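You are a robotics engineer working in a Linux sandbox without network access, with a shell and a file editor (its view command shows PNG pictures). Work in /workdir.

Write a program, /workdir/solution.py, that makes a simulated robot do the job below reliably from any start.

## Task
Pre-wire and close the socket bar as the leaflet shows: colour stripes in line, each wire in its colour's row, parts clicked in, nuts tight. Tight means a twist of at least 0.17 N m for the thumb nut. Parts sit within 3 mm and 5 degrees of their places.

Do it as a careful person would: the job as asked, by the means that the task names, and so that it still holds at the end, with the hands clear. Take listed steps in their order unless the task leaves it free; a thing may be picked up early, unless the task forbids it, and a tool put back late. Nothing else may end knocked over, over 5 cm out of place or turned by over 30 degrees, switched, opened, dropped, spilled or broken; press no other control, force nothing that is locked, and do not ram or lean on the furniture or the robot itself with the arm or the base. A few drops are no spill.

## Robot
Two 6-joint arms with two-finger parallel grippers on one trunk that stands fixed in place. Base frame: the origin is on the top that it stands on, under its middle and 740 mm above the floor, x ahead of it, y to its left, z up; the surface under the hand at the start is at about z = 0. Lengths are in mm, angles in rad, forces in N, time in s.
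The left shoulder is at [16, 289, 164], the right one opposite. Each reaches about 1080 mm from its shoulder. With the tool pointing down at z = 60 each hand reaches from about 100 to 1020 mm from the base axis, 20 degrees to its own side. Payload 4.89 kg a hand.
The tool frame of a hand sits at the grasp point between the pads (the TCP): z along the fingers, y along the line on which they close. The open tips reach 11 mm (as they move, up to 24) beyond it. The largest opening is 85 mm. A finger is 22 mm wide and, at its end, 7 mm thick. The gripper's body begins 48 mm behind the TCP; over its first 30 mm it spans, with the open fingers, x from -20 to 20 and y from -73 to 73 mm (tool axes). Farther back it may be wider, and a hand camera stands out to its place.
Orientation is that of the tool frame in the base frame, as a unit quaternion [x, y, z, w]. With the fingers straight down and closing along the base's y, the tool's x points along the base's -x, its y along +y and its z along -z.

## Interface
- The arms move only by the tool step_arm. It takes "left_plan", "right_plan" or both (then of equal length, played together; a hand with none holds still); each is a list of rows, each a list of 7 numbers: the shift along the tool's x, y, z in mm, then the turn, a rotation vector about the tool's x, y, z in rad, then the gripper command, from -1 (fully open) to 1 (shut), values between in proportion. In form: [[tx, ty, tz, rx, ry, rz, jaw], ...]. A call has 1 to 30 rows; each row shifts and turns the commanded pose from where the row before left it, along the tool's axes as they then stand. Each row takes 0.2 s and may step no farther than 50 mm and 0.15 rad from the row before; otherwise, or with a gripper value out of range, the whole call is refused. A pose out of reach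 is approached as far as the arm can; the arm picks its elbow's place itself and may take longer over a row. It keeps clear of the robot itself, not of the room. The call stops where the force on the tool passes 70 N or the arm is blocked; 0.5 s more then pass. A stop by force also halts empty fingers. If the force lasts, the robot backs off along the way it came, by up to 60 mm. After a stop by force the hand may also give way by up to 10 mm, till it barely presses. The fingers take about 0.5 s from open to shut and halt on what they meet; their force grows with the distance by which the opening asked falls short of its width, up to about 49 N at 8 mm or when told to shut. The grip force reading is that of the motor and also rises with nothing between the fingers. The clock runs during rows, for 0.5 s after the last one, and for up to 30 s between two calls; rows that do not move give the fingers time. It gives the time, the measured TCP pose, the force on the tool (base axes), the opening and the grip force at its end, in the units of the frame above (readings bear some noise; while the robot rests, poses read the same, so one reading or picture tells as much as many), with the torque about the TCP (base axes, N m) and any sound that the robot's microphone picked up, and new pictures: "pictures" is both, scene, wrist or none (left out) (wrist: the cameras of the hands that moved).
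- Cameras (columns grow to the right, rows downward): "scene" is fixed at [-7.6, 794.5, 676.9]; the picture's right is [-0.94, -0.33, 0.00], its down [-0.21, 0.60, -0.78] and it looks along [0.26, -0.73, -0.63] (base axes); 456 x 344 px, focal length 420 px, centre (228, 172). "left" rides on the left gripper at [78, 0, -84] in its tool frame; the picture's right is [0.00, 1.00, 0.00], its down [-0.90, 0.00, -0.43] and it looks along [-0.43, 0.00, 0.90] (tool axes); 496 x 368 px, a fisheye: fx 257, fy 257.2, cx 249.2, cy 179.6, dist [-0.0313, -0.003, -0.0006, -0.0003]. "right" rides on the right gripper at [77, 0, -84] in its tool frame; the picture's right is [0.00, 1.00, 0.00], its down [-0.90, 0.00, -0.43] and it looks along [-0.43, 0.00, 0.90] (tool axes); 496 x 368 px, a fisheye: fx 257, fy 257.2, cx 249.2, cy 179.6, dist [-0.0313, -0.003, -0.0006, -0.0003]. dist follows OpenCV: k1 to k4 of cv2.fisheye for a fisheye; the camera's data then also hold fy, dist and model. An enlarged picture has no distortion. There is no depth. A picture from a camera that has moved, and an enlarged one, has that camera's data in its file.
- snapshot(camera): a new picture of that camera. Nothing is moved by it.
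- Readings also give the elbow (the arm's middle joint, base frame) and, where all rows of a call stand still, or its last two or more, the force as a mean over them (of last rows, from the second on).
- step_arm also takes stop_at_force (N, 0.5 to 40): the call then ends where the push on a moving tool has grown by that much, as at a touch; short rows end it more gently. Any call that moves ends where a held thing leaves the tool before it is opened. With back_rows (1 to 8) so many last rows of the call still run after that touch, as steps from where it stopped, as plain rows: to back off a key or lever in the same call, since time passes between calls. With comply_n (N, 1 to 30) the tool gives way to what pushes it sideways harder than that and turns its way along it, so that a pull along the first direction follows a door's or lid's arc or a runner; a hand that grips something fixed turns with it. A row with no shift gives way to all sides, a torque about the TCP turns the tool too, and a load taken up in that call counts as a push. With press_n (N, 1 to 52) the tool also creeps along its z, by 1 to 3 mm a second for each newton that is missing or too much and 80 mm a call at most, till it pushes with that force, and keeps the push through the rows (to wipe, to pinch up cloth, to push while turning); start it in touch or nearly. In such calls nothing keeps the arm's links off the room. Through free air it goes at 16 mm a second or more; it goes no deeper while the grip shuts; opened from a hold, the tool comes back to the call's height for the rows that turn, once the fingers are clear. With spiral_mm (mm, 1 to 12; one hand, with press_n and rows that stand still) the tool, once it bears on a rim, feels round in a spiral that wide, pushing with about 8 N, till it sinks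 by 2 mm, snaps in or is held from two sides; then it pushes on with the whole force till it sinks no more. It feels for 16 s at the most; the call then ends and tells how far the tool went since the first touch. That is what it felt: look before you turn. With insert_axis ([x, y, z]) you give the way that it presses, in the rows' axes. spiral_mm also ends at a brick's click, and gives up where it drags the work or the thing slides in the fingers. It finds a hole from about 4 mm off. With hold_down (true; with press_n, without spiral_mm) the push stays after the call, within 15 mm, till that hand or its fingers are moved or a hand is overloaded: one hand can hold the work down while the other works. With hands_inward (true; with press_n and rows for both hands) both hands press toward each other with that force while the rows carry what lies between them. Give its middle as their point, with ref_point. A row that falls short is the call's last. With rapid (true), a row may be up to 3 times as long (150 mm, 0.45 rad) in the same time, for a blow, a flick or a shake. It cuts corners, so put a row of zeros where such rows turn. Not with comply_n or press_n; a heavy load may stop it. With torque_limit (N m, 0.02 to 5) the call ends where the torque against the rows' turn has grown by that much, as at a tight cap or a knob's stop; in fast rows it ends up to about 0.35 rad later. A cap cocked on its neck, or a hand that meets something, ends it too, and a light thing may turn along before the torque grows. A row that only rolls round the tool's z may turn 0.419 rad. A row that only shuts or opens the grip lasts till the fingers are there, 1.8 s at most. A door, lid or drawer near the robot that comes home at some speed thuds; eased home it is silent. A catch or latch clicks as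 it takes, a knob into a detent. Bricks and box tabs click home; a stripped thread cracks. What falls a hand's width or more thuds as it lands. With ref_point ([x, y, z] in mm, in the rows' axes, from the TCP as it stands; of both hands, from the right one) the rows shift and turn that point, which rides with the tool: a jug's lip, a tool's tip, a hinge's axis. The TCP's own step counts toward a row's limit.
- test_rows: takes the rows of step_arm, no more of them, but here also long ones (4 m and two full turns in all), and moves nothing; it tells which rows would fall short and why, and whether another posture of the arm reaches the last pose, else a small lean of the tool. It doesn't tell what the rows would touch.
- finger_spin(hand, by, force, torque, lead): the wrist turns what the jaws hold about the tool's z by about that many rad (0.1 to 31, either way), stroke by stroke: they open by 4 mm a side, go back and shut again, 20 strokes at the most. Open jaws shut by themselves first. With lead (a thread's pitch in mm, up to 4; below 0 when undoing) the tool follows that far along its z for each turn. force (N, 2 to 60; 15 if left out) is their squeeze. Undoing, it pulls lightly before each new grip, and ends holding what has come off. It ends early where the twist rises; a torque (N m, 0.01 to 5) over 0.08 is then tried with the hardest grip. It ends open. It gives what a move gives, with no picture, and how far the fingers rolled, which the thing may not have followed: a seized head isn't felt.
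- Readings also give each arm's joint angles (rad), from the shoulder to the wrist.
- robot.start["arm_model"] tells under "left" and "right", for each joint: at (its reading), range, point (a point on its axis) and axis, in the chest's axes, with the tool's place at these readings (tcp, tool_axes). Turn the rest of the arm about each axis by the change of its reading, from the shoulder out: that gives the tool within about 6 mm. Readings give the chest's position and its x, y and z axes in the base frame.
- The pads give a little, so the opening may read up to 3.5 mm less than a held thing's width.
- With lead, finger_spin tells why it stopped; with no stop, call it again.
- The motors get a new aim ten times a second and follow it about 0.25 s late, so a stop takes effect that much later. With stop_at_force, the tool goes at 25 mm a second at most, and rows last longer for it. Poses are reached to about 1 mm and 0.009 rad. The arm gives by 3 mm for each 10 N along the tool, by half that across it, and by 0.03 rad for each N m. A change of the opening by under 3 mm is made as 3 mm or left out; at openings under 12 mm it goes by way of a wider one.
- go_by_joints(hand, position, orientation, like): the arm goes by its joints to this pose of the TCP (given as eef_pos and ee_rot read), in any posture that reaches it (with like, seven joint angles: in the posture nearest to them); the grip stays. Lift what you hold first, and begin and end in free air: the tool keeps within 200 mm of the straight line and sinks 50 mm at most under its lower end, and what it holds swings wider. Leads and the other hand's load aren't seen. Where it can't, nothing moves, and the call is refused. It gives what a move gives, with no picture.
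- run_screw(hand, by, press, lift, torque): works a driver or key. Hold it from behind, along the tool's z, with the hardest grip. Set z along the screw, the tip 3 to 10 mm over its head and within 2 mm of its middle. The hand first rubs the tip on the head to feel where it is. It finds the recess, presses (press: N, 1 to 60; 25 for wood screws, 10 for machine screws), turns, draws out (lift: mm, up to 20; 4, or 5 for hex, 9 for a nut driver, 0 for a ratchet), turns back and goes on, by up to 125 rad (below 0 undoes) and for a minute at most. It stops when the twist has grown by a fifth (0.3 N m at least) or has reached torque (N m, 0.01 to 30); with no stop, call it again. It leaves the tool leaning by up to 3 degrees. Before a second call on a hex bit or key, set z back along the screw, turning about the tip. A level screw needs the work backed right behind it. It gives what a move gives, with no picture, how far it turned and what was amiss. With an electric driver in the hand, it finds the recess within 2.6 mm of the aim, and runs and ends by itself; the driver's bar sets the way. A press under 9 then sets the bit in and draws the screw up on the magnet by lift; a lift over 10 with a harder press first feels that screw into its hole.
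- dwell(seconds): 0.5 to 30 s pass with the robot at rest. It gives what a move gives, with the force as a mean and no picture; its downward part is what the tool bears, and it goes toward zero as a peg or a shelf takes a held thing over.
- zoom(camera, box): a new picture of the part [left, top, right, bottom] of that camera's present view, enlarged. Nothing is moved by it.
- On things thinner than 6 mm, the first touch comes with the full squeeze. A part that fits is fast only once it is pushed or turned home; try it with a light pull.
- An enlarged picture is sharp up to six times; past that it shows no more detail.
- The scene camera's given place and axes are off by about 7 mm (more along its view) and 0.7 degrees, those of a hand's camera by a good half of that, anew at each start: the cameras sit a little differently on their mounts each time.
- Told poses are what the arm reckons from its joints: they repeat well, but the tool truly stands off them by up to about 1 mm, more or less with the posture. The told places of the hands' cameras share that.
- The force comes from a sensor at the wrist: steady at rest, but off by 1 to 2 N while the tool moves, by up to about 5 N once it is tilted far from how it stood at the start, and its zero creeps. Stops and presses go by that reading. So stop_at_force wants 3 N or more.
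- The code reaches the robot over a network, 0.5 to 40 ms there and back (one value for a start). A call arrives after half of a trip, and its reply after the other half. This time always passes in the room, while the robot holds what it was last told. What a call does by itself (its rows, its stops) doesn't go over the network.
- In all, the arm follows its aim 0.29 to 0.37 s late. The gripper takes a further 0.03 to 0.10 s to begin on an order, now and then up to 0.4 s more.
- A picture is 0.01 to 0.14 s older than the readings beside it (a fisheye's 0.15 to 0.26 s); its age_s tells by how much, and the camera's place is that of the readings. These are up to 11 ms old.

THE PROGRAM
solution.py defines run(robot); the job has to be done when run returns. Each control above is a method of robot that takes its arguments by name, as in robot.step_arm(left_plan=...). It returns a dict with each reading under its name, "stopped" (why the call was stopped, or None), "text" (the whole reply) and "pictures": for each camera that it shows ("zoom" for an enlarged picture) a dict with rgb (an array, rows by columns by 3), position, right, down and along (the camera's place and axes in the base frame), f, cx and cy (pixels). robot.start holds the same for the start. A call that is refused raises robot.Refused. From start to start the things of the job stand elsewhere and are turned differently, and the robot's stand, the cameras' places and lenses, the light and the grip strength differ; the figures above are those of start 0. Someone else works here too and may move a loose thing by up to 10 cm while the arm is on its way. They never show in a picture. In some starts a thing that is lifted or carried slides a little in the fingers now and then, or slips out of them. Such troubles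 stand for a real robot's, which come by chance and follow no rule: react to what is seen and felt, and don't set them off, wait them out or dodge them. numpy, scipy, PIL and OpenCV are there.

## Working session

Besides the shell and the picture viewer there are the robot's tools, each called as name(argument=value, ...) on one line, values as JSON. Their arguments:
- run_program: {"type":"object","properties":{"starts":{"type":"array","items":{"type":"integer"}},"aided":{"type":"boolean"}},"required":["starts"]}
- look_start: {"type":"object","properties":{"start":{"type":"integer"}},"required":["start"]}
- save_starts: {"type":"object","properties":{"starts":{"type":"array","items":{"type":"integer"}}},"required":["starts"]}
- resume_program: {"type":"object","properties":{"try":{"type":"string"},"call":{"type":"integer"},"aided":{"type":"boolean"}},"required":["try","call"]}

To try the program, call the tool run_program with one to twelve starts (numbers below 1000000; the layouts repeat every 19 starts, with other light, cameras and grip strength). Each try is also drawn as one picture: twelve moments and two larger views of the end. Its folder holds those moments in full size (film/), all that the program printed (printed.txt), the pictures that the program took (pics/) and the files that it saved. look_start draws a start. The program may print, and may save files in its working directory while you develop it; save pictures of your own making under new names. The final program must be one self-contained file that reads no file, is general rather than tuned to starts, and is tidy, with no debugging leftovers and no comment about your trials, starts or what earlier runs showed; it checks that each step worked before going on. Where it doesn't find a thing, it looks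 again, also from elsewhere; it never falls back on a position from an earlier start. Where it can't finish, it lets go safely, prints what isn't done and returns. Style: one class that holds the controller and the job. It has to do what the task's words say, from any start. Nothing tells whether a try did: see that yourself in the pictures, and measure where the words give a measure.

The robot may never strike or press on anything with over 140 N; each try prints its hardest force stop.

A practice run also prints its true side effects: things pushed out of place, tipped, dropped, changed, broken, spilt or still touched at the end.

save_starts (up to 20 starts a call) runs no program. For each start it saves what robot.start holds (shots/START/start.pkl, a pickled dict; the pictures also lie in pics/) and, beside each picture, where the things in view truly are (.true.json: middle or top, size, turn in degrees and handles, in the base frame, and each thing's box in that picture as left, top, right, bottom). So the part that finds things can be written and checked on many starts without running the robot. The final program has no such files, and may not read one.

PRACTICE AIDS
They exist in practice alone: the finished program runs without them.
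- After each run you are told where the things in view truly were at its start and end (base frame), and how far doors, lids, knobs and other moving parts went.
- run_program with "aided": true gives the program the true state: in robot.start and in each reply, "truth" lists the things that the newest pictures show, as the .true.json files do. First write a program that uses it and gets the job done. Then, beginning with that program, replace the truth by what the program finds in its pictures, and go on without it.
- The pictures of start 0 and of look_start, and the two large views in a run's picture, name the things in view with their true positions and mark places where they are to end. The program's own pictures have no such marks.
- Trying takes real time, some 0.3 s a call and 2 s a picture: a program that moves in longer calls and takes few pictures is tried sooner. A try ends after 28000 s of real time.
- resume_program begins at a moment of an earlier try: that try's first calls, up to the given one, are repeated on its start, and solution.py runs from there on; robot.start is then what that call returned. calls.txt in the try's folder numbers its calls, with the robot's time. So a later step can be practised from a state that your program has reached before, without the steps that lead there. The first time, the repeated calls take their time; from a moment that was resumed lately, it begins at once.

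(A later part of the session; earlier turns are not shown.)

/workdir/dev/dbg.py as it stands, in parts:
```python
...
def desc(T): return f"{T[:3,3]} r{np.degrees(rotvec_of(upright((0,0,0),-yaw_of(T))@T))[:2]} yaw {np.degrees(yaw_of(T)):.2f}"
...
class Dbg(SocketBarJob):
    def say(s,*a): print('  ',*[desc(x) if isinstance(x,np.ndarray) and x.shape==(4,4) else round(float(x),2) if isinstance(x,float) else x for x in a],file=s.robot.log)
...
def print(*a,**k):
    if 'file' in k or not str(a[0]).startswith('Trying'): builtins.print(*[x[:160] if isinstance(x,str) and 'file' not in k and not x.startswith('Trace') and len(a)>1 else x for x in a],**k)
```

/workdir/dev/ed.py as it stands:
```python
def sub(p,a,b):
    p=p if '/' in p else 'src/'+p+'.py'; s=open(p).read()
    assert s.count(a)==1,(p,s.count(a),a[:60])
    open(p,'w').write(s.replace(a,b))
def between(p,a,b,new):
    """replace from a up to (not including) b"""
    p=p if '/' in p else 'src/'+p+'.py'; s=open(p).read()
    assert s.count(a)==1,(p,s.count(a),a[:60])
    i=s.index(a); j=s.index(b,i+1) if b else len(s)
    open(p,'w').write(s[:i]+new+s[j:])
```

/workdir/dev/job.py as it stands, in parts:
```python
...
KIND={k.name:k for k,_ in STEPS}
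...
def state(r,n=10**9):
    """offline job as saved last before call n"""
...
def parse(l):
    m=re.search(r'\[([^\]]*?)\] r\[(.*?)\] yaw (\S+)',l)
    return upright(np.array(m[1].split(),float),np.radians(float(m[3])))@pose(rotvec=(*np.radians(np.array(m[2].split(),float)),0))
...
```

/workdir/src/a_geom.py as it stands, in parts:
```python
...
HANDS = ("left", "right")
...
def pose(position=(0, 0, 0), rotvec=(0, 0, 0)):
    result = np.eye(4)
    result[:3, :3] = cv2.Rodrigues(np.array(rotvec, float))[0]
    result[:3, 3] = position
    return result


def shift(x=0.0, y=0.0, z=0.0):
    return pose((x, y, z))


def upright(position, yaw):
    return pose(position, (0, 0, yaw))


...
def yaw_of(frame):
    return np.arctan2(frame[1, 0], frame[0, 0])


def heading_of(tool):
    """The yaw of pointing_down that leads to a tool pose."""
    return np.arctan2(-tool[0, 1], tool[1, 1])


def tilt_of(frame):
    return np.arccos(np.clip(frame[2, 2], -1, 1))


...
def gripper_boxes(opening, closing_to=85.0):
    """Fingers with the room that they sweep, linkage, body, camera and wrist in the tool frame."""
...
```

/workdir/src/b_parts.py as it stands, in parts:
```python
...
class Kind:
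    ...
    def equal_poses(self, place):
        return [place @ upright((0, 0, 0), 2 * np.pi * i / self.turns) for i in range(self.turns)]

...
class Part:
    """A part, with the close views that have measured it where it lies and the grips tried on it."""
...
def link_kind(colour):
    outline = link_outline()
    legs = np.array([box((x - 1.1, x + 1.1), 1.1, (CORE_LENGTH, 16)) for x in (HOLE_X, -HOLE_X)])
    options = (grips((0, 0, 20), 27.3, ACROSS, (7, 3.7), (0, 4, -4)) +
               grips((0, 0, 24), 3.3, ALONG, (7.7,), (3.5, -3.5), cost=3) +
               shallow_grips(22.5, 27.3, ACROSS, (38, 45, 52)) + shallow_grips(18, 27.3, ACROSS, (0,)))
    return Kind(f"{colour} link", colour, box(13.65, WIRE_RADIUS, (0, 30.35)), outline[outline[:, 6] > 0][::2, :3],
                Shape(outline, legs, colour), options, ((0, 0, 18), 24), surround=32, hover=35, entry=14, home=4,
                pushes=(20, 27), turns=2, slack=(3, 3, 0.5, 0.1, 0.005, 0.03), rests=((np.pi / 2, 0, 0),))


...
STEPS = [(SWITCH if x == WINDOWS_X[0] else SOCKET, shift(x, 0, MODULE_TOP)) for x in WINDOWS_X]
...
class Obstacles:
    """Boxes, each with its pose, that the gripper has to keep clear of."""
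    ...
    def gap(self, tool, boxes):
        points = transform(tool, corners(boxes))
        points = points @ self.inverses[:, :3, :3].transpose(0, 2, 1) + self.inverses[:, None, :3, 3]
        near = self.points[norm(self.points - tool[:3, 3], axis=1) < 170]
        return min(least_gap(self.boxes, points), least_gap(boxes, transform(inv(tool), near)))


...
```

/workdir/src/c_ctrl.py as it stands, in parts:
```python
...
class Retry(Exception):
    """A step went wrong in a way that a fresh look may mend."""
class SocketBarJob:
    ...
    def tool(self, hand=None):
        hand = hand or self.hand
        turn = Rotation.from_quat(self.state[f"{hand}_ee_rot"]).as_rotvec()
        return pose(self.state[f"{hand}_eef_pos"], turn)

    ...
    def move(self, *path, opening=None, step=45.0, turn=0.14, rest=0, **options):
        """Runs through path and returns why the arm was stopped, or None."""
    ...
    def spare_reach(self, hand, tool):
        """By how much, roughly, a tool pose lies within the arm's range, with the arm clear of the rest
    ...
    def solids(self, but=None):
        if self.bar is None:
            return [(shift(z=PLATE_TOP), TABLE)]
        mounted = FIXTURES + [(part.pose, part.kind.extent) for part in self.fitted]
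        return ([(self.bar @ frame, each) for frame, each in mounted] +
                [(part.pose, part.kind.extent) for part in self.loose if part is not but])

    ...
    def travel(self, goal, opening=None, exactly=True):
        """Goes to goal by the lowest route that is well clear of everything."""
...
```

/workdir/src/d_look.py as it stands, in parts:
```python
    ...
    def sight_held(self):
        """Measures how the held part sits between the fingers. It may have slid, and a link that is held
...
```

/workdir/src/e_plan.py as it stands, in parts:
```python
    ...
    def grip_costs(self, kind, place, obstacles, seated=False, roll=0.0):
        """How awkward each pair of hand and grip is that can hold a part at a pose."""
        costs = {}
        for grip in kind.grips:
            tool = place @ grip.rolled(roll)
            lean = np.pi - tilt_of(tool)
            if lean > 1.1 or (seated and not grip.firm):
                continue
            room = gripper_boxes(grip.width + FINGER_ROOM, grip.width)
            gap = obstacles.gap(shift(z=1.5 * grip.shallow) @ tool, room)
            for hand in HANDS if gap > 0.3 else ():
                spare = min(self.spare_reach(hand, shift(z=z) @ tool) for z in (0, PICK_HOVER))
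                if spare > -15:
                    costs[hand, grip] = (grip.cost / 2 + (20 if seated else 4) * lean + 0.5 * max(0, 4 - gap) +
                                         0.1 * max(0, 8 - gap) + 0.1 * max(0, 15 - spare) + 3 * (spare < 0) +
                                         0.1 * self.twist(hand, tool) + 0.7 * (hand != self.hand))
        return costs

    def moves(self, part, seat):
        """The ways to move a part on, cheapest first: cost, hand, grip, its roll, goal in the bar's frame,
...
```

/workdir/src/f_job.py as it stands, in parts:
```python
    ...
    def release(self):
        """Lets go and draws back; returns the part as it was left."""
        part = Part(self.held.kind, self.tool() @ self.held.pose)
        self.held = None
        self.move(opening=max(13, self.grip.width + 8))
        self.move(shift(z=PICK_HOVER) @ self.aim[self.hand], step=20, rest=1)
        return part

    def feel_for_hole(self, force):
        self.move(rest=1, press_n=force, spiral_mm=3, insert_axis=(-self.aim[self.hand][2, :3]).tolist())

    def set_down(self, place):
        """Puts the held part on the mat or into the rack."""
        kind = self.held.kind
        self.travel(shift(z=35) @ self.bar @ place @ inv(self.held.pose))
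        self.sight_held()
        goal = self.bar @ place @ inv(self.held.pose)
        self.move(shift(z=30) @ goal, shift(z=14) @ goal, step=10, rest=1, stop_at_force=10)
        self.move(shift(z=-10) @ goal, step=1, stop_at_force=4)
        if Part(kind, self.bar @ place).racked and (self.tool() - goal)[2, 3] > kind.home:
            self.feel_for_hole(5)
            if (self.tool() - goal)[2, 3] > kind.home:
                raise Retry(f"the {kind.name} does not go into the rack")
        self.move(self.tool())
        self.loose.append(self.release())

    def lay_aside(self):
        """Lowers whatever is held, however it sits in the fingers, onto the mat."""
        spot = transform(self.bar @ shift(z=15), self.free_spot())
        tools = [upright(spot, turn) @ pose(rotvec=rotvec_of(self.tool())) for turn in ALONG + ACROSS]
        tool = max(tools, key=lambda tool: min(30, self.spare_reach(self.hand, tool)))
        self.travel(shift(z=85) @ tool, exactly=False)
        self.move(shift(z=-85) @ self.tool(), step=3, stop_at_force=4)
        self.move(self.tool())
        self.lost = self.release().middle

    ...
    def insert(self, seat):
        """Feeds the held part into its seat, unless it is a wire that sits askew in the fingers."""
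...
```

View /workdir/dev/a.png

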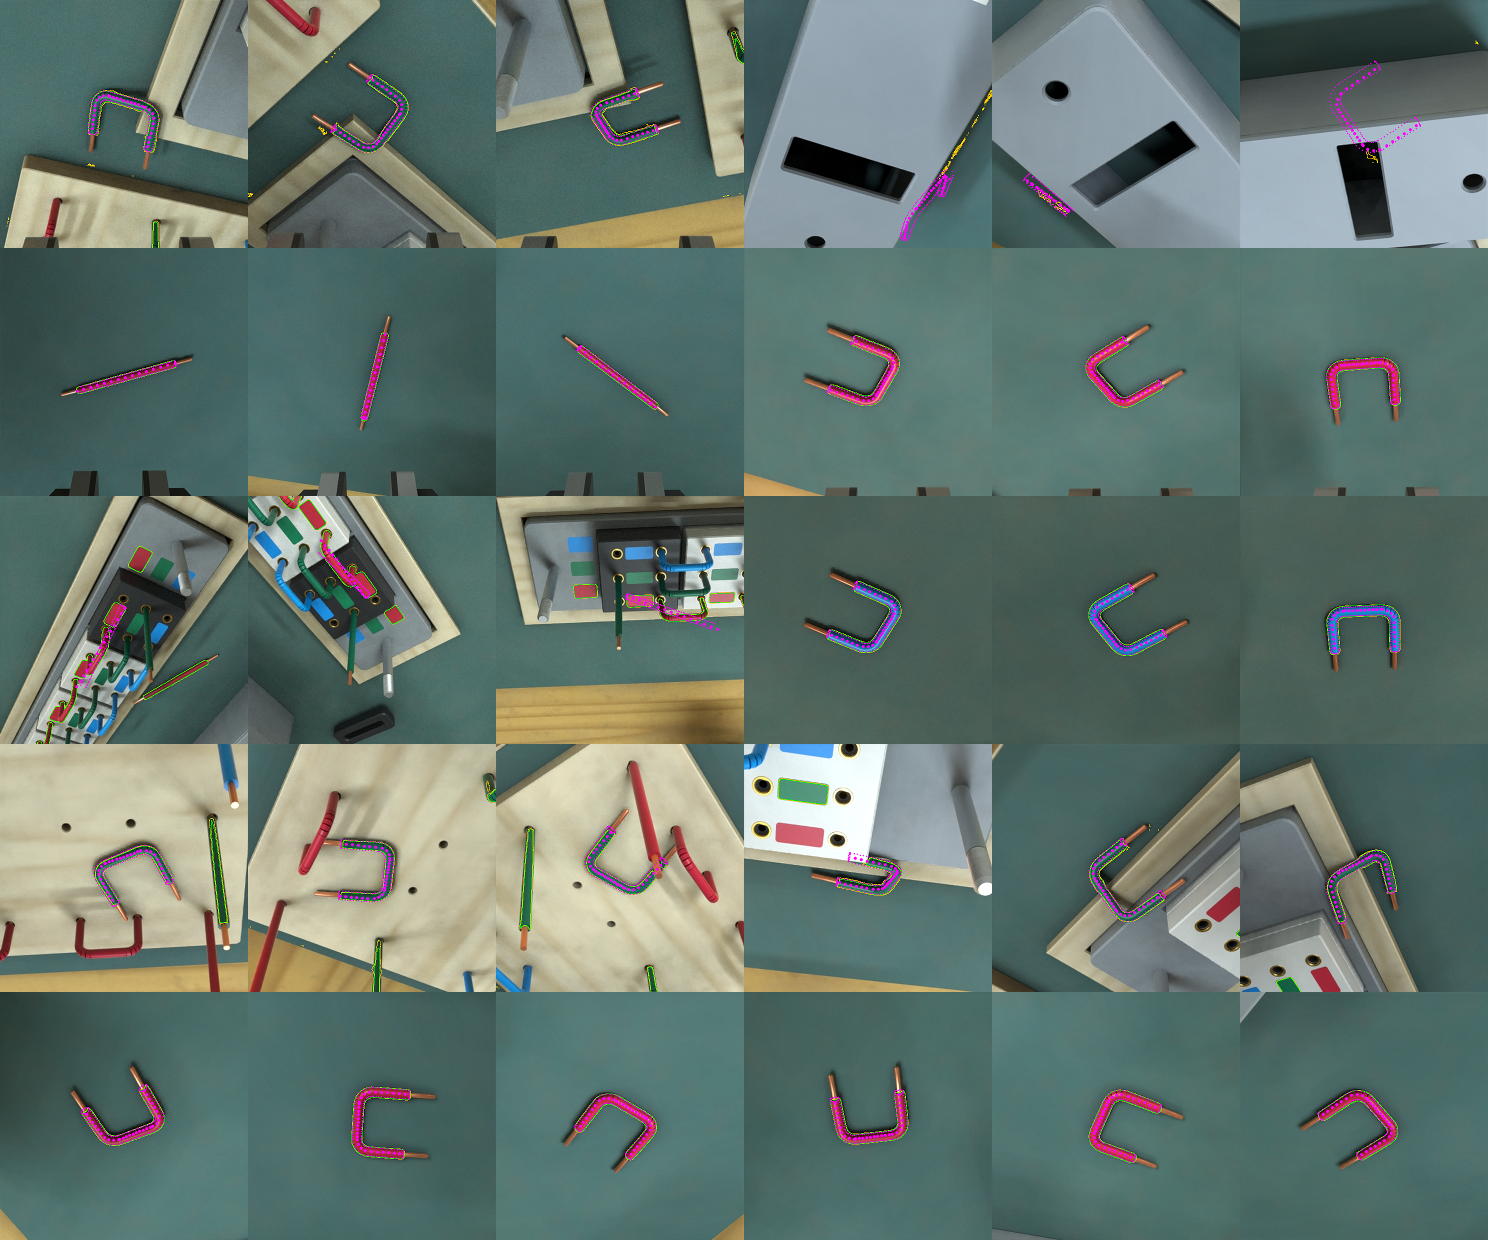

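```bash
cd /workdir && sed -n 335,460p runs/046_start10/log.txt | cut -c1-190
```

```text
#294 467s step l [301.3, 69.2, 65.2] y0.2 t0.5 F[-2.1, 1.2, 16.2] o27.6 g46.3   heard: snap
#295 468s step l [301.2, 69.2, 65.3] y0.2 t0.6 F[-0.4, -0.3, 0.9] o27.6 g46.0  
#296 469s step l [301.3, 69.1, 65.2] y0.2 t0.6 F[-0.3, -0.2, 0.1] o35.1 g0.0  
#297 471s step l [300.8, 69.6, 120.6] y0.2 t0.6 F[0.1, 0.2, -0.3] o35.1 g0.0  
   released -0.74 clicked True
   SAVED at call 297
   ===== 8 green link
   plan green link left last True cost 3.14 w 27.3 lean 0.02 0.0 roll 0 [-0.    0.   36.51] [-48.    0.    4.9] r[0. 0.] yaw 0.00
#301 477s step l [283.7, -135.6, 150.1] y-74.5 t0.2 F[-0.4, 0.2, 0.2] o38.0 g0.1  
   view 302
   inspect green link [ 281.5  -131.29    8.69] r[-3.93  0.01] yaw 90.63 0.95 d 2.31
   plan green link left last True cost 3.48 w 27.3 lean 0.07 0.0 roll 0 [-0.    0.   39.81] [-48.    0.    4.9] r[0. 0.] yaw 0.00
#305 482s step l [278.8, -131.3, 103.6] y0.7 t3.9 F[-0.1, 0.0, 0.1] o38.0 g0.0  
   view 306
   locate green link [ 281.63 -131.98    8.68] r[-4.19 -0.01] yaw 90.36 0.92 d 0.7 misfit 0.0
#307 483s step l [278.7, -131.6, 78.3] y0.2 t4.4 F[-0.1, 0.0, 0.2] o38.0 g0.0  
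#308 485s step l [278.5, -132.7, 48.2] y0.6 t4.0 F[-0.2, -0.3, 0.0] o38.0 g0.1 {'stop_at_force': 10} 
#309 486s step l [278.5, -132.5, 48.2] y0.6 t4.0 F[-0.1, 1.1, 0.4] o27.6 g45.4  
#310 488s step l [277.3, -132.4, 103.2] y0.6 t4.0 F[0.0, -0.5, -0.2] o27.6 g45.7  
#311 491s step l [300.9, 21.3, 100.9] y0.0 t0.3 F[-0.5, 0.0, 0.3] o3.6 g41.3  
   RETRY the green link has turned in the fingers
#312 492s step l [301.0, 21.6, 130.1] y0.0 t0.3 F[-0.4, -0.6, -0.6] o3.6 g41.6  
#313 496s step l [281.6, 328.9, 109.3] y-89.9 t0.4 F[-0.1, -0.1, 0.0] o3.6 g41.6  
#314 501s step l [281.8, 329.2, 53.2] y-89.9 t0.4 F[0.6, -0.1, 0.7] o3.6 g41.7 {'stop_at_force': 4} stopped in row 22 (left hand): the force on the tool changed by as much as was asked; the 
#315 502s step l [281.7, 329.2, 53.2] y-89.9 t0.3 F[-0.1, -0.3, -0.1] o3.6 g41.1  
#316 503s step l [281.7, 329.2, 53.2] y-89.9 t0.4 F[-0.1, -0.2, 0.3] o12.7 g0.0  
#317 504s step l [281.5, 328.9, 108.5] y-89.9 t0.3 F[-0.1, 0.0, -0.1] o12.7 g0.0  
#319 510s step l [332.8, 343.5, 252.1] y11.5 t17.4 F[-1.1, -1.0, -0.3] o12.7 g0.0  
   view 320
   strays [304.97 330.99  10.38]
#322 515s step l [317.9, 357.1, 135.2] y-109.3 t14.3 F[-0.6, -0.6, 0.0] o12.7 g0.1  
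   view 323
#325 521s step l [301.0, 333.9, 138.3] y11.1 t2.9 F[0.0, -0.1, -0.1] o12.7 g0.0  
   view 326
#328 526s step l [321.5, 306.5, 135.2] y131.2 t14.3 F[-0.2, -0.3, 0.2] o12.7 g0.1  
   view 329
   examine green link [282.32 331.01  10.19] r[90.52  0.2 ] yaw 90.21 misfit 0.27 share 0.98 from [304.97 330.99  10.38]
#331 test left hand would fall short: row 14 (row 14: the arm would meet the robot's body; short by 8.0 mm and 0.0 rad; no clear posture reaches the last pose from here; it does with the too
#333 test left hand would fall short: row 14 (row 14: the arm would meet the robot's body; short by 8.0 mm and 0.0 rad; no clear posture reaches the last pose from here; it does with the too
#334 538s step l [99.4, 165.4, 350.0] y-49.5 t0.4 F[-0.1, 0.3, 0.5] o85.1 g0.0  
#335 540s step l [-58.0, 191.6, 349.8] y-86.2 t0.2 F[0.4, -0.3, -0.3] o85.1 g0.0  
#336 546s step r [294.9, -306.7, 349.7] y-5.2 t0.1 F[0.6, 0.2, 0.7] o85.1 g0.0  
   plan green link right last False cost 35.06 w 27.3 lean 0.01 0.0 roll 0 [-0.   23.11 18.  ] [260.     4.82 -10.85] r[90. -0.] yaw 180.00
#340 551s step r [280.5, 349.2, 124.5] y-57.2 t14.4 F[0.5, 0.3, 0.2] o38.4 g0.1  
   view 341
#343 557s step r [289.8, 309.4, 126.6] y62.5 t14.5 F[0.0, 1.0, 1.0] o38.4 g0.0  
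   view 344
#346 562s step r [319.8, 336.3, 126.4] y-177.0 t14.4 F[0.4, 0.5, 0.4] o38.4 g0.1  
   view 347
   examine green link [301.43 282.28  18.  ] r[-46.93  49.09] yaw -4.20 misfit 0.14 share 0.64 from [297.49 331.07  10.05]
#348 test right hand would fall short: row 4, 5 (row 4: joint 3 at its end (1 is at the shoulder); short by 4.0 mm and 0.14 rad; another posture of the arm reaches the last pose)
#349 574s step r [-56.0, -192.1, 352.0] y86.0 t0.3 F[0.3, 0.4, -0.1] o85.1 g0.1  
#350 579s step l [292.6, 308.1, 350.3] y5.5 t0.3 F[0.0, -0.2, -0.8] o85.1 g0.0  
   plan green link left last False cost 17.05 w 3.3 lean 1.06 0.13 roll 0 [-5.56  0.   39.53] [-201.02   19.87  -12.56] r[0. 0.] yaw -179.59
   plan green link left last False cost 15.69 w 3.3 lean 1.06 0.13 roll 0 [-5.56  0.   39.53] [-201.02   19.87  -12.56] r[0. 0.] yaw -179.59
#356 589s step l [327.4, 316.5, 148.7] y-118.5 t14.2 F[-0.9, -0.7, 0.0] o14.4 g0.1  
   view 357
#359 595s step l [306.6, 296.7, 151.5] y1.4 t3.0 F[-0.3, 0.2, -0.4] o14.4 g0.0  
   view 360
#362 600s step l [321.9, 267.1, 149.4] y122.0 t14.2 F[0.2, -0.2, -0.4] o14.4 g0.0  
   view 363
   examine green link [282.48 331.     9.97] r[88.97 -0.5 ] yaw 90.33 misfit 0.41 share 0.94 from [309.92 293.42  23.84]
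#365 test left hand would fall short: row 14 (row 14: the arm would meet the robot's body; short by 7.0 mm and 0.0 rad; no clear posture reaches the last pose from here; it does with the too
#366 612s step l [84.9, 163.6, 351.3] y-52.8 t0.1 F[-0.2, -0.4, -0.4] o84.7 g0.1  
#367 614s step l [-57.4, 189.7, 351.8] y-85.9 t0.3 F[-0.5, -0.3, -0.4] o84.7 g0.1  
#368 619s step r [295.1, -309.0, 351.2] y-5.7 t0.3 F[-0.1, 0.3, 1.0] o85.1 g0.0  
   plan green link right last False cost 35.1 w 27.3 lean 0.02 0.0 roll 0 [-0.   23.11 18.  ] [260.     4.82 -10.85] r[90. -0.] yaw 180.00
   plan green link right last False cost 32.26 w 27.3 lean 0.02 0.0 roll 0 [-0.   23.11 18.  ] [260.     4.82 -10.85] r[90. -0.] yaw 180.00
#374 630s step r [282.6, 348.0, 126.6] y-57.2 t14.1 F[1.0, 0.7, 0.4] o38.8 g0.1  
   view 375
#377 635s step r [290.5, 309.3, 127.3] y62.4 t14.2 F[0.8, 0.0, 0.9] o38.8 g0.1  
   view 378
#380 640s step r [319.7, 336.0, 126.9] y-176.9 t14.3 F[0.4, -0.7, 0.4] o38.8 g0.0  
   view 381
   examine green link [331.13 379.38 -50.49] r[45.89 36.48] yaw -94.25 misfit 1.11 share 0.55 from [297.65 331.08  10.25]
   RETRY the green link is not where it was
#382 642s step r [319.6, 336.0, 126.9] y-177.0 t14.3 F[0.6, -0.6, 0.4] o50.0 g0.0  
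#383 643s step r [319.7, 335.8, 129.9] y-177.0 t14.3 F[-0.1, 0.1, -0.2] o50.0 g0.0  
#385 648s step r [303.6, 335.6, 248.3] y62.7 t5.8 F[1.0, 0.8, -0.3] o50.0 g0.1  
   view 386
   strays [305.19 330.69  10.38] [442.78 291.67  10.38] [488.09 327.75  10.38] [370.99 132.36  10.38] [346.75 117.86  10.38]
#388 654s step r [290.4, 348.4, 127.1] y-58.2 t14.2 F[1.4, 0.1, 0.5] o50.0 g0.1  
   view 389
#391 660s step r [297.4, 308.8, 127.5] y62.2 t14.4 F[0.0, 0.1, 0.6] o50.0 g0.0  
   view 392
#394 665s step r [328.2, 334.5, 126.7] y-177.8 t14.6 F[0.3, -0.1, 1.0] o50.0 g0.1  
   view 395
   examine green link [281.79 330.98  10.7 ] r[-90.52   0.53] yaw -89.58 misfit -0.0 share 0.94 from [305.19 330.69  10.38]
   RETRY the green link can't be gripped where it lies
#396 672s step r [328.2, 334.4, 126.8] y-177.7 t14.4 F[0.8, -0.6, 0.8] o60.8 g0.1  
#397 673s step r [328.1, 334.3, 129.8] y-177.7 t14.4 F[1.1, 0.1, 0.4] o60.8 g0.1  
#399 684s step r [283.0, 347.8, 140.1] y-49.7 t14.5 F[0.7, 0.1, 0.6] o60.8 g0.0  
#400 686s step r [281.4, 348.6, 126.6] y-57.5 t14.5 F[0.8, -0.3, 0.3] o60.8 g0.0  
   view 401
#403 691s step r [289.4, 309.3, 127.1] y62.5 t14.6 F[0.7, 0.5, 0.5] o60.8 g0.1  
   view 404
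#406 697s step r [319.4, 335.9, 127.3] y-177.0 t14.4 F[0.7, -0.1, 0.0] o60.8 g0.0  
   view 407
   examine green link [295.75 283.33  34.99] r[-64.83  30.33] yaw -18.46 misfit 0.13 share 0.66 from [296.97 331.09  10.56]
   plan green link right last False cost 18.25 w 27.3 lean 0.61 1.05 roll 0 [  0.   -15.16  33.37] [-201.02   19.87  -12.56] r[0. 0.] yaw 0.41
#410 709s step r [318.4, 312.8, 140.0] y-18.7 t25.6 F[1.4, 0.0, -1.0] o38.0 g0.0  
#411 710s step r [317.5, 308.6, 139.1] y-35.7 t26.7 F[1.4, 0.3, -0.2] o38.0 g0.1   right hand out of reach, approached as far as the arm can: row 3 (row 3: joint 3 at its end (1 is at the sh
   RETRY the arm was stopped on its way
#412 711s step r [317.5, 308.5, 139.0] y-35.7 t26.7 F[1.2, 0.1, 0.1] o48.8 g0.0  
#413 712s step r [317.5, 308.5, 139.0] y-35.7 t26.7 F[1.3, 0.5, -0.1] o48.8 g0.0  
   plan green link right last False cost 18.25 w 27.3 lean 0.61 1.05 roll 0 [  0.   -15.16  33.37] [-201.02   19.87  -12.56] r[0. 0.] yaw 0.41
#416 721s step r [318.5, 302.2, 112.9] y-108.4 t35.2 F[0.4, -0.4, 0.8] o38.0 g0.1  
   view 417
   locate green link [295.8  283.32  35.13] r[-65.54  29.73] yaw -18.91 0.64 d 0.16 misfit 0.22
#418 722s step r [317.6, 301.9, 87.3] y-109.3 t34.7 F[0.9, 0.0, 0.0] o38.0 g0.1  
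#419 725s step r [318.0, 301.9, 57.6] y-108.9 t34.7 F[0.0, -0.2, 1.0] o38.0 g0.0 {'stop_at_force': 10} 
#420 726s step r [318.2, 303.0, 57.5] y-108.9 t34.7 F[0.7, 0.3, 0.8] o0.0 g36.5  
   RETRY the green link is not between the fingers
#421 727s step r [318.2, 302.9, 57.4] y-108.9 t34.7 F[1.0, 0.4, 0.4] o10.8 g0.0  
#422 728s step r [317.7, 303.6, 117.0] y-108.9 t34.7 F[0.2, -0.4, -0.3] o10.8 g0.1  
#423 739s step r [-14.6, -174.0, 348.9] y75.5 t0.5 F[0.6, 0.2, -0.2] o85.1 g0.1  
#424 740s step r [-57.4, -191.3, 349.0] y85.8 t0.1 F[0.2, -0.4, 0.3] o85.1 g0.1  
#425 746s step l [293.0, 308.0, 350.6] y5.8 t0.1 F[-0.2, -0.5, -0.5] o84.7 g0.1  
#426 test left hand would fall short: row 5, 6, 7 (row 5: the arm would meet the robot's body; short by 17.0 mm and 0.0 rad; no clear posture reaches the last pose from here; it does with th
#427 test left hand would fall short: row 4, 5, 6, 7 (row 4: joint 6 at its end (1 is at the shoulder); short by 75.0 mm and 0.593 rad; another posture of the arm reaches the last pose)
#428 751s step l [-57.7, 190.0, 351.7] y-85.7 t0.2 F[0.4, -0.5, 0.2] o84.7 g0.1  
#429 756s step r [293.0, -308.6, 349.2] y-5.8 t0.3 F[0.0, 0.0, -0.8] o85.1 g0.1  
   plan green link right last False cost 22.4 w 27.3 lean 0.6 1.05 roll 0 [  0.   -12.3   31.72] [-201.02   19.87  -12.56] r[0. 0.] yaw 0.41
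#433 762s step r [288.9, 313.7, 157.0] y-59.3 t14.2 F[1.1, -0.2, 0.0] o39.1 g0.0  
   view 434
#436 768s step r [295.5, 274.1, 157.0] y61.0 t14.3 F[0.6, 1.1, 0.8] o39.1 g0.0  
```

```bash
cd /workdir && cat > dev/y.py <<'EOF'
import sys,time; sys.path.insert(0,'dev')
from job import *
r='46.10'; j=state(r,300); k=KIND['green link']
print(desc(j.bar)); 
mine=[p for p in j.loose if p.kind is k]; 
old=mine[-1]; j.loose.remove(old); j.slots.append(Part(k,inv(j.bar)@upright(old.pose[:3,3],yaw_of(old.pose))))
for s in j.slots: print(s.kind.name,desc(j.bar@s.pose))
for l in ('[282.32 331.01  10.19] r[90.52  0.2 ] yaw 90.21','[281.79 330.98  10.7 ] r[-90.52   0.53] yaw -89.58'):
    p=Part(k,parse(l)); j.loose.append(p); j.hand='left'; t=time.time()
    M=list(j.moves(p,STEPS[8][1])); print(len(M),time.time()-t)
    for c,h,g,roll,goal,last in M[:14]:
        T=p.pose@g.tool; G=j.bar@goal@g.tool
        print(round(c,1),h,last,g.width,'lean',round(np.pi-tilt_of(T),2),round(np.pi-tilt_of(G),2),'head',round(heading_of(T),1),round(heading_of(G),1),'spare',round(j.spare_reach(h,T)),round(j.spare_reach(h,G)),desc(j.bar@goal))
    ob=Obstacles(j.solids(p))
    for g in k.grips:
        if g.shallow:
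            T=p.pose@g.tool
            if np.pi-tilt_of(T)<1.1: print('  ',round(np.pi-tilt_of(T),2),round(heading_of(T),1),'gap',round(ob.gap(shift(z=1.5)@T,gripper_boxes(g.width+11,g.width)),2),[round(min(j.spare_reach(h,shift(z=z)@T) for z in(0,55))) for h in HANDS])
    j.loose.remove(p)
EOF
python3 dev/y.py; grep -h "^#331 " runs/046_start10/log.txt
```

```text
[301.32  69.02  21.23] yaw 89.95 tilt 0.00
green link [ 279.28 -240.36    9.11] yaw 89.78 tilt 0.00
red link [ 234.44 -239.76    8.96] yaw 89.83 tilt 0.00
blue link [ 325.06 -240.24    8.97] yaw 89.95 tilt 0.00
green link [ 280.71 -186.23    8.38] yaw 90.28 tilt 0.00
green link [ 279.23 -131.71    8.73] yaw 90.18 tilt 0.00
16 4.711287260055542
34.9 left False 27.3 lean 0.01 0.0 head 0.0 3.1 spare 22 2 [296.72 329.03  10.38] yaw -90.05 tilt 90.00
34.9 right False 27.3 lean 0.01 0.0 head 0.0 3.1 spare 30 30 [296.72 329.03  10.38] yaw -90.05 tilt 90.00
35.0 right False 27.3 lean 0.01 0.0 head -3.1 -0.0 spare 30 30 [296.72 329.03  10.38] yaw -90.05 tilt 90.00
38.6 left False 27.3 lean 0.01 0.0 head 0.0 1.6 spare 22 3 [281.53 313.87  10.38] yaw 179.95 tilt 90.00
39.4 left False 27.3 lean 0.01 0.0 head -3.1 -0.0 spare 0 2 [296.72 329.03  10.38] yaw -90.05 tilt 90.00
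38.8 right False 27.3 lean 0.01 0.0 head 0.0 1.6 spare 30 30 [281.53 313.87  10.38] yaw 179.95 tilt 90.00
39.2 right False 27.3 lean 0.01 0.0 head -3.1 -1.6 spare 30 30 [281.53 313.87  10.38] yaw 179.95 tilt 90.00
43.4 left False 27.3 lean 0.01 0.0 head -3.1 -1.6 spare 0 3 [281.53 313.87  10.38] yaw 179.95 tilt 90.00
42.2 right False 27.3 lean 0.67 0.66 head 0.0 3.1 spare 30 30 [296.72 329.03  10.38] yaw -90.05 tilt 90.00
43.6 right False 27.3 lean 0.79 0.79 head 0.0 3.1 spare 20 30 [296.72 329.03  10.38] yaw -90.05 tilt 90.00
50.5 left False 27.3 lean 0.67 0.66 head 0.0 1.6 spare 30 -13 [281.53 313.87  10.38] yaw 179.95 tilt 90.00
51.8 left False 27.3 lean 0.79 0.79 head 0.0 1.6 spare 30 -12 [281.53 313.87  10.38] yaw 179.95 tilt 90.00
55.9 left False 27.3 lean 0.67 0.66 head 0.0 -1.6 spare 30 30 [281.56 344.22  10.38] yaw -0.05 tilt 90.00
57.4 left False 27.3 lean 0.79 0.79 head 0.0 -0.0 spare 30 30 [266.37 329.05  10.38] yaw 89.95 tilt 90.00
   0.67 -3.1 gap -13.28 [-1, 30]
   0.79 -3.1 gap -11.18 [-2, 20]
   0.92 -3.1 gap -10.73 [-2, -9]
   0.67 0.0 gap 2.3 [30, 30]
   0.79 0.0 gap 1.58 [30, 20]
   0.92 0.0 gap -11.57 [30, -9]
   0.01 -3.1 gap 2.24 [0, 30]
   0.01 0.0 gap 2.24 [22, 30]
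0 4.655003786087036
   0.67 0.0 gap 2.72 [30, 30]
   0.79 0.0 gap 1.92 [30, 21]
   0.92 0.0 gap -11.22 [30, -8]
   0.67 -3.1 gap -12.94 [-1, 30]
   0.79 -3.1 gap -11.53 [-1, 21]
   0.92 -3.1 gap -9.76 [-2, -8]
   0.01 0.0 gap 2.66 [22, 30]
   0.01 -3.1 gap 2.66 [0, 30]
#331 test left hand would fall short: row 14 (row 14: the arm would meet the robot's body; short by 8.0 mm and 0.0 rad; no clear posture reaches the last pose from here; it does with the tool turned by [0.262, 
```

```bash
cd /workdir && cat > dev/y.py <<'EOF'
import sys,time; sys.path.insert(0,'dev')
from job import *
r='46.10'; j=state(r,300); k=KIND['green link']
mine=[p for p in j.loose if p.kind is k]; 
old=mine[-1]; j.loose.remove(old); j.slots.append(Part(k,inv(j.bar)@upright(old.pose[:3,3],yaw_of(old.pose))))
for p in j.loose: print(p.kind.name,desc(p.pose))
S=j.solids()
for nm,P in [('slot',s.pose) for s in j.slots[-2:]]+[('seat',STEPS[8][1])]:
  for Q in k.equal_poses(P):
    for g in k.grips:
        T=j.bar@Q@g.tool
        if g.shallow and np.pi-tilt_of(T)<1.1 and T[2,0]>0:
            gs=[Obstacles([s]).gap(shift(z=1.5)@T,gripper_boxes(g.width+11,g.width)) for s in S]
            print(nm,T[:3,3].round(),round(np.pi-tilt_of(T),2),round(heading_of(T),1),'gap',round(min(gs),2),np.argmin(gs),[round(min(j.spare_reach(h,shift(z=z)@T) for z in(0,55))) for h in HANDS])
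EOF
python3 dev/y.py
```

```text
cable bush [362.58 104.1   22.37] yaw 172.43 tilt 0.00
thumb nut [377.32 -92.83  24.37] yaw -116.23 tilt 0.00
back cover [425.18 206.04  49.97] yaw 88.74 tilt 0.00
blue link [ 324.68 -131.77    8.76] yaw 90.23 tilt 0.04
red link [ 234.56 -131.67    8.65] yaw 90.26 tilt 0.46
blue link [ 324.91 -185.74    8.77] yaw 90.10 tilt 0.23
red link [ 234.77 -185.66    8.65] yaw 90.30 tilt 0.24
thumb nut [ 491.43 -178.18   24.37] yaw -135.25 tilt 0.00
green tail [ 280.1  -281.45    9.18] yaw 90.13 tilt 3.88
blue tail [ 325.02 -281.49    9.24] yaw 90.08 tilt 4.03
red tail [ 235.18 -281.32    9.35] yaw 90.08 tilt 3.77
slot [ 256. -186.   37.] 0.91 -3.1 gap -3.68 3 [30, -1]
slot [ 257. -186.   40.] 0.79 -3.1 gap -1.9 3 [30, 8]
slot [ 258. -186.   43.] 0.66 -3.1 gap 0.11 3 [30, 11]
slot [ 306. -186.   37.] 0.91 0.0 gap -3.68 3 [19, 30]
slot [ 305. -186.   40.] 0.79 0.0 gap -1.9 3 [30, 30]
slot [ 303. -186.   43.] 0.66 0.0 gap 0.11 3 [30, 30]
slot [ 306. -186.   37.] 0.91 0.0 gap -3.68 3 [19, 30]
slot [ 305. -186.   40.] 0.79 0.0 gap -1.9 3 [30, 30]
slot [ 303. -186.   43.] 0.66 0.0 gap 0.11 3 [30, 30]
slot [ 256. -186.   37.] 0.91 -3.1 gap -3.68 3 [30, -1]
slot [ 257. -186.   40.] 0.79 -3.1 gap -1.9 3 [30, 8]
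slot [ 258. -186.   43.] 0.66 -3.1 gap 0.11 3 [30, 11]
slot [ 254. -132.   37.] 0.91 -3.1 gap -3.33 3 [30, 8]
slot [ 255. -132.   40.] 0.79 -3.1 gap -1.55 3 [30, 30]
slot [ 256. -132.   43.] 0.66 -3.1 gap 0.46 3 [30, 30]
slot [ 304. -132.   37.] 0.91 0.0 gap -3.33 3 [28, 30]
slot [ 303. -132.   40.] 0.79 0.0 gap -1.55 3 [30, 30]
slot [ 302. -132.   43.] 0.66 0.0 gap 0.46 3 [30, 30]
slot [ 304. -132.   37.] 0.91 0.0 gap -3.33 3 [28, 30]
slot [ 303. -132.   40.] 0.79 0.0 gap -1.55 3 [30, 30]
slot [ 302. -132.   43.] 0.66 0.0 gap 0.46 3 [30, 30]
slot [ 254. -132.   37.] 0.91 -3.1 gap -3.33 3 [30, 8]
slot [ 255. -132.   40.] 0.79 -3.1 gap -1.55 3 [30, 30]
slot [ 256. -132.   43.] 0.66 -3.1 gap 0.46 3 [30, 30]
seat [276.  21.  54.] 0.91 3.1 gap -2.84 10 [30, 30]
seat [277.  21.  57.] 0.79 3.1 gap -1.06 10 [30, 30]
seat [279.  21.  60.] 0.66 3.1 gap 0.96 10 [30, 30]
seat [326.  21.  54.] 0.91 -0.0 gap -2.84 10 [30, 30]
seat [325.  21.  57.] 0.79 -0.0 gap -1.06 10 [30, 30]
seat [324.  21.  60.] 0.66 -0.0 gap -0.0 14 [30, 30]
seat [326.  21.  54.] 0.91 -0.0 gap -2.84 10 [30, 30]
seat [325.  21.  57.] 0.79 -0.0 gap -1.06 10 [30, 30]
seat [324.  21.  60.] 0.66 -0.0 gap 0.0 14 [30, 30]
seat [276.  21.  54.] 0.91 3.1 gap -2.84 10 [30, 30]
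seat [277.  21.  57.] 0.79 3.1 gap -1.06 10 [30, 30]
seat [279.  21.  60.] 0.66 3.1 gap 0.96 10 [30, 30]
```

```bash
cd /workdir && PYTHONPATH=dev python3 - <<'EOP'
from ed import *
sub('b_parts',"""pushes=(20, 27), turns=2, slack=(3, 3, 0.5, 0.1, 0.005, 0.03), rests=((np.pi / 2, 0, 0),))""",
"""pushes=(20, 27), turns=2, slack=(3, 3, 0.5, 0.1, 0.005, 0.03),
                rests=((np.pi / 2, 0, 0), (-np.pi / 2, 0, 0)))""")
sub('e_plan',"""        \"\"\"How awkward each pair of hand and grip is that can hold a part at a pose.\"\"\"
        costs = {}
""","""        \"\"\"How awkward each pair of hand and grip is that can hold a part at a pose. A wire need only
        be held half way into the rack.\"\"\"
        costs, rise = {}, 6 if Part(kind, place).racked else 1.5
""")
sub('e_plan',"gap = obstacles.gap(shift(z=1.5 * grip.shallow) @ tool, room)","gap = obstacles.gap(shift(z=rise * grip.shallow) @ tool, room)")
between('f_job',"    def set_down(self, place):","    def lay_aside(self):",'''    def set_down(self, place):
        """Puts the held part on the mat or into the rack."""
        part = Part(self.held.kind, self.bar @ place)
        self.travel(shift(z=35) @ part.pose @ inv(self.held.pose))
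        self.sight_held()
        goal = part.pose @ inv(self.held.pose)
        self.move(shift(z=30) @ goal, shift(z=14) @ goal, step=10, rest=1, stop_at_force=10)
        self.move(shift(z=-10) @ goal, step=1, stop_at_force=4)
        self.say('setdown', (self.tool() - goal)[2, 3])
        if part.racked and (self.tool() - goal)[2, 3] > 7:
            self.feel_for_hole(5)
            if (self.tool() - goal)[2, 3] > 7:
                raise Retry(f"the {part.kind.name} does not go into the rack")
        self.move(self.tool())
        left = self.release()
        self.loose.append(part if part.racked else left)

''')
EOP
cat dev/ed.py; grep -n "def set_down" -A22 src/f_job.py; grep -n "===== 11" -A75 runs/046_start16/log.txt | cut -c1-170
```

```text
def sub(p,a,b):
    p=p if '/' in p else 'src/'+p+'.py'; s=open(p).read()
    assert s.count(a)==1,(p,s.count(a),a[:60])
    open(p,'w').write(s.replace(a,b))
def between(p,a,b,new):
    """replace from a up to (not including) b"""
    p=p if '/' in p else 'src/'+p+'.py'; s=open(p).read()
    assert s.count(a)==1,(p,s.count(a),a[:60])
    i=s.index(a); j=s.index(b,i+1) if b else len(s)
    open(p,'w').write(s[:i]+new+s[j:])
43:    def set_down(self, place):
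44-        """Puts the held part on the mat or into the rack."""
45-        part = Part(self.held.kind, self.bar @ place)
46-        self.travel(shift(z=35) @ part.pose @ inv(self.held.pose))
47-        self.sight_held()
48-        goal = part.pose @ inv(self.held.pose)
49-        self.move(shift(z=30) @ goal, shift(z=14) @ goal, step=10, rest=1, stop_at_force=10)
50-        self.move(shift(z=-10) @ goal, step=1, stop_at_force=4)
51-        self.say('setdown', (self.tool() - goal)[2, 3])
52-        if part.racked and (self.tool() - goal)[2, 3] > 7:
53-            self.feel_for_hole(5)
54-            if (self.tool() - goal)[2, 3] > 7:
55-                raise Retry(f"the {part.kind.name} does not go into the rack")
56-        self.move(self.tool())
57-        left = self.release()
58-        self.loose.append(part if part.racked else left)
59-
60-    def lay_aside(self):
61-        """Lowers whatever is held, however it sits in the fingers, onto the mat."""
62-        spot = transform(self.bar @ shift(z=15), self.free_spot())
63-        tools = [upright(spot, turn) @ pose(rotvec=rotvec_of(self.tool())) for turn in ALONG + ACROSS]
64-        tool = max(tools, key=lambda tool: min(30, self.spare_reach(self.hand, tool)))
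65-        self.travel(shift(z=85) @ tool, exactly=False)
416:   ===== 11 blue link
417-   plan blue link left last True cost 2.02 w 27.3 lean 0.03 0.0 roll 0 [ 0.   -4.   39.81] [ 48.  -15.    4.9] r[0. 0.] yaw 0.00
418-#352 542s step l [331.3, -290.7, 147.2] y-74.3 t0.1 F[0.0, -0.5, -0.4] o39.1 g0.1  
419-   view 353
420-   inspect blue link [ 324.95 -285.      8.27] r[-3.65  0.02] yaw 90.29 0.93 d 0.46
421-   plan blue link left last True cost 2.2 w 27.3 lean 0.06 0.0 roll 0 [ 0.   -4.   39.81] [ 48.  -15.    4.9] r[0. 0.] yaw 0.00
422-#356 547s step l [326.0, -284.9, 102.5] y0.3 t3.4 F[0.3, -1.0, 0.3] o39.1 g0.0  
423-   view 357
424-   locate blue link [ 325.03 -285.69    8.14] r[-3.82  0.  ] yaw 90.12 0.97 d 0.71 misfit 0.0
425-#358 548s step l [326.5, -285.4, 77.8] y0.3 t4.0 F[-0.3, -0.5, 0.1] o39.1 g0.1  
426-#359 550s step l [326.6, -285.6, 48.5] y0.0 t3.9 F[0.2, -0.3, 0.2] o39.1 g0.0 {'stop_at_force': 10} 
427-#360 552s step l [326.6, -285.6, 48.7] y0.0 t3.9 F[-0.1, -0.4, 0.7] o27.6 g49.5  
428-#361 553s step l [325.4, -285.7, 103.3] y0.0 t3.9 F[-0.1, -0.6, -1.3] o27.6 g49.8  
429-#362 557s step l [318.1, 18.3, 100.5] y-0.1 t0.2 F[-0.1, -0.3, 0.2] o25.9 g49.9  
430-   view 363
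431-   bar [-0.16 -0.14  0.  ] r[0. 0.] yaw -0.03 1.0
432-   view 364
433-   held [-0.1  -1.01 -0.82] r[0.04 0.05] yaw 19.04 1.0
434-#365 559s step l [317.3, 18.9, 79.5] y19.0 t0.1 F[0.0, -1.1, 0.1] o25.9 g49.2  
435-   entry [-0.64 -0.19] [-0.14  0.23  0.06]
436-#366 562s step l [317.6, 18.4, 69.4] y19.0 t0.1 F[0.6, -0.7, 0.9] o3.1 g45.4 {'stop_at_force': 11} stopped in row 8 (left hand): the force on the tool changed by as m
437-   RETRY the blue link has turned in the fingers
438-#367 563s step l [317.5, 18.4, 129.8] y19.0 t0.1 F[-0.2, -1.4, -0.6] o3.1 g44.9  
439-#368 567s step l [338.1, 229.9, 107.5] y19.0 t0.1 F[0.8, -1.0, -0.3] o3.1 g44.6  
440-#369 572s step l [338.4, 229.7, 42.0] y19.0 t0.1 F[0.3, -0.5, 1.2] o3.1 g45.0 {'stop_at_force': 4} stopped in row 25 (left hand): the force on the tool changed by as 
441-#370 573s step l [338.4, 229.7, 42.0] y19.0 t0.1 F[0.1, -0.7, 0.6] o3.1 g45.1  
442-#371 574s step l [338.4, 229.7, 42.0] y19.0 t0.1 F[0.1, -0.9, 0.5] o12.8 g0.1  
443-#372 576s step l [338.6, 229.9, 98.1] y19.0 t0.1 F[0.4, -0.9, -0.8] o12.8 g0.1  
444-#374 579s step l [387.0, 223.1, 248.5] y-11.2 t17.3 F[0.1, -1.4, -0.4] o12.8 g0.0  
445-   view 375
446-   strays [347.22 208.65   9.78]
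447-#377 585s step l [369.5, 224.5, 133.0] y-134.6 t14.5 F[0.9, -0.5, 0.5] o12.8 g0.0  
448-   view 378
449-#380 590s step l [322.6, 220.0, 132.4] y-14.4 t14.5 F[0.8, 0.2, -0.3] o12.8 g0.1  
450-   view 381
451-#383 596s step l [349.8, 181.9, 132.2] y106.0 t14.4 F[-0.3, -1.4, -0.2] o12.8 g0.0  
452-   view 384
453-   examine blue link [340.61 230.55   9.94] r[89.9   0.07] yaw 18.83 misfit 0.1 share 0.93 from [347.22 208.65   9.78]
454-   plan blue link left last False cost 20.92 w 27.3 lean 0.91 0.66 roll 0 [-0.   22.74 34.25] [-201.98   63.72  -12.18] r[0. 0.] yaw -0.05
455-#387 608s step l [351.9, 197.8, 87.6] y-71.2 t51.6 F[-1.1, -3.0, -1.0] o38.9 g0.0  
456-   view 388
457-   locate blue link [340.68 230.54   9.61] r[89.24  0.11] yaw 18.88 0.97 d 0.33 misfit 0.0
458-#389 609s step l [351.9, 198.1, 62.7] y-71.1 t51.3 F[-0.2, -2.9, -1.3] o38.9 g0.0  
459-#390 611s step l [352.1, 198.0, 35.7] y-71.1 t51.3 F[-0.8, -3.4, -0.2] o38.9 g0.0 {'stop_at_force': 10} 
460-#391 614s step l [351.7, 199.2, 30.8] y-71.1 t51.3 F[0.2, -3.3, -0.2] o38.9 g0.0 {'stop_at_force': 4} stopped in row 13 (left hand): the force on the tool changed by 
461-   floor [-0.02  0.77 -2.01]
462-#392 615s step l [352.1, 199.0, 31.8] y-71.2 t51.3 F[0.5, -3.8, 1.4] o27.6 g49.6  
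463-#393 617s step l [351.3, 198.5, 85.5] y-71.2 t51.3 F[-0.5, -3.5, -1.8] o27.6 g49.8  
464-#394 623s step l [213.9, -232.3, 77.4] y-0.1 t37.9 F[-0.6, 0.7, -0.8] o27.6 g50.0  
465-   view 395
466-   held [-0.05  0.06  0.72] r[ 0.03 -1.54] yaw -0.30 0.94
467-#396 624s step l [214.2, -232.0, 57.2] y-0.6 t36.4 F[0.2, -0.1, -0.9] o27.6 g50.4 {'stop_at_force': 10} 
468-#397 628s step l [214.4, -232.2, 43.3] y-0.7 t36.4 F[-0.1, 0.1, 0.1] o27.6 g50.4 {'stop_at_force': 4} stopped in row 17 (left hand): the force on the tool changed by 
469-#398 629s step l [214.4, -232.2, 43.4] y-0.7 t36.4 F[-0.1, 0.1, -0.1] o27.6 g49.1  
470-#399 630s step l [214.4, -232.2, 43.3] y-0.7 t36.4 F[-0.5, 0.6, -0.4] o35.2 g0.0  
471-#400 632s step l [214.4, -232.1, 98.7] y-0.7 t36.3 F[0.0, 0.3, -1.2] o35.2 g0.1  
472-   plan blue link left last True cost 1.87 w 27.3 lean 0.0 0.0 roll 0 [ 0.   -4.   39.81] [ 48.  -15.    4.9] r[0. 0.] yaw 0.00
473-#404 638s step l [241.2, -237.0, 146.9] y-74.9 t0.2 F[0.0, -0.5, 0.1] o37.9 g0.1  
474-   view 405
475-   inspect blue link [ 234.06 -231.93    8.79] r[ 4.04 -0.17] yaw 90.29 0.95 d 1.01
476-   plan blue link left last True cost 2.25 w 27.3 lean 0.07 0.0 roll 0 [ 0.   -4.   39.81] [ 48.  -15.    4.9] r[0. 0.] yaw 0.00
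477-#408 644s step l [241.0, -232.0, 102.6] y0.3 t4.0 F[0.5, -0.5, -0.4] o37.9 g0.1  
478-   view 409
479-   locate blue link [ 234.07 -232.03    8.65] r[ 4.09 -0.18] yaw 90.36 0.99 d 0.17 misfit 0.0
480-#410 645s step l [241.1, -232.4, 78.0] y0.3 t4.1 F[0.6, -0.6, 0.1] o37.9 g0.0  
481-#411 647s step l [241.1, -232.4, 48.4] y0.3 t4.0 F[0.5, -1.3, 0.9] o37.9 g0.0 {'stop_at_force': 10} 
482-#412 648s step l [241.1, -232.4, 48.5] y0.3 t4.0 F[0.3, -0.2, 0.8] o27.6 g49.6  
483-#413 649s step l [242.0, -232.0, 103.4] y0.3 t4.0 F[0.3, 0.1, -0.1] o27.6 g49.5  
484-#414 653s step l [317.3, 18.7, 100.8] y0.3 t0.2 F[0.2, -0.7, 0.2] o27.6 g49.8  
485-   view 415
486-   bar [ 0.13  0.17 -0.  ] r[0. 0.] yaw -0.08 1.0
487-   view 416
488-   held [0.   0.07 0.44] r[-0.01  0.02] yaw 0.02 0.91
489-#417 655s step l [317.3, 18.0, 80.5] y-0.3 t0.4 F[0.1, -0.3, 0.3] o27.6 g49.4  
490-   entry [-0.12 -0.11] [-0.33 -0.1  -0.17]
491-#418 657s step l [317.4, 17.8, 67.1] y-0.3 t0.3 F[-0.5, -0.2, 5.3] o27.6 g49.2 {'stop_at_force': 11} 
```

```bash
cd /workdir && grep -B1 "===== 11" runs/046_start16/log.txt; grep -B1 "===== 8" runs/046_start10/log.txt; ./mk res 46.10 297 10
```

```text
   SAVED at call 348
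   ===== 11 blue link
   SAVED at call 297
   ===== 8 green link
built
```

resume_program(try="046_start10", call=297)

```text
start 10: the program ran to its end; ended at 573 s after 68 calls; force stops 0; side effects: none; picture: runs/047_start10/film.png
truly, at the start (base frame, mm): back cover middle [425.0, 206.0, 28.0], turned -91.0 degrees; switch module middle [207.0, 235.0, 21.0], turned -13.0 degrees; socket module middle [210.0, 34.0, 21.0], turned 128.0 degrees; socket module middle [289.0, 459.0, 19.0], turned 88.0 degrees; socket module middle [327.0, 298.0, 21.0], turned -162.0 degrees; green link wire middle [280.0, -132.0, 24.0], turned -90.0 degrees; green link wire middle [280.0, -186.0, 24.0], turned -90.0 degrees; green link wire middle [280.0, -240.0, 24.0], turned -90.0 degrees; blue link wire middle [325.0, -132.0, 24.0], turned -90.0 degrees; blue link wire middle [325.0, -186.0, 24.0], turned -90.0 degrees; blue link wire middle [325.0, -240.0, 24.0], turned -90.0 degrees; red link wire middle [235.0, -132.0, 24.0], turned -90.0 degrees; red link wire middle [235.0, -186.0, 24.0], turned -90.0 degrees; red link wire middle [235.0, -240.0, 24.0], turned -90.0 degrees; red tail wire middle [233.0, -280.0, 45.0], turned -90.0 degrees; green tail wire middle [278.0, -280.0, 45.0], turned -90.0 degrees
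truly, at the end (base frame, mm): back cover middle [425.0, 206.0, 28.0], turned -91.0 degrees; switch module middle [299.0, 142.0, 22.0], turned -90.0 degrees; socket module middle [299.0, -2.0, 22.0], turned -90.0 degrees; socket module middle [299.0, 94.0, 22.0], turned -90.0 degrees; socket module middle [299.0, 46.0, 22.0], turned -90.0 degrees; green link wire middle [299.0, 22.0, 41.0], turned -90.0 degrees; green link wire middle [299.0, 70.0, 41.0], turned -90.0 degrees; green link wire middle [299.0, 118.0, 41.0], turned -90.0 degrees; blue link wire middle [324.0, -132.0, 24.0], turned -90.0 degrees; blue link wire middle [324.0, -186.0, 24.0], turned -90.0 degrees; blue link wire middle [314.0, 22.0, 41.0], turned -90.0 degrees; red link wire middle [234.0, -132.0, 24.0], turned -90.0 degrees; red link wire middle [284.0, 118.0, 41.0], turned -90.0 degrees; red link wire middle [284.0, 70.0, 41.0], turned -90.0 degrees; red tail wire middle [233.0, -280.0, 45.0], turned -90.0 degrees; green tail wire middle [278.0, -280.0, 45.0], turned -90.0 degrees
The socket bar is assembled.
```

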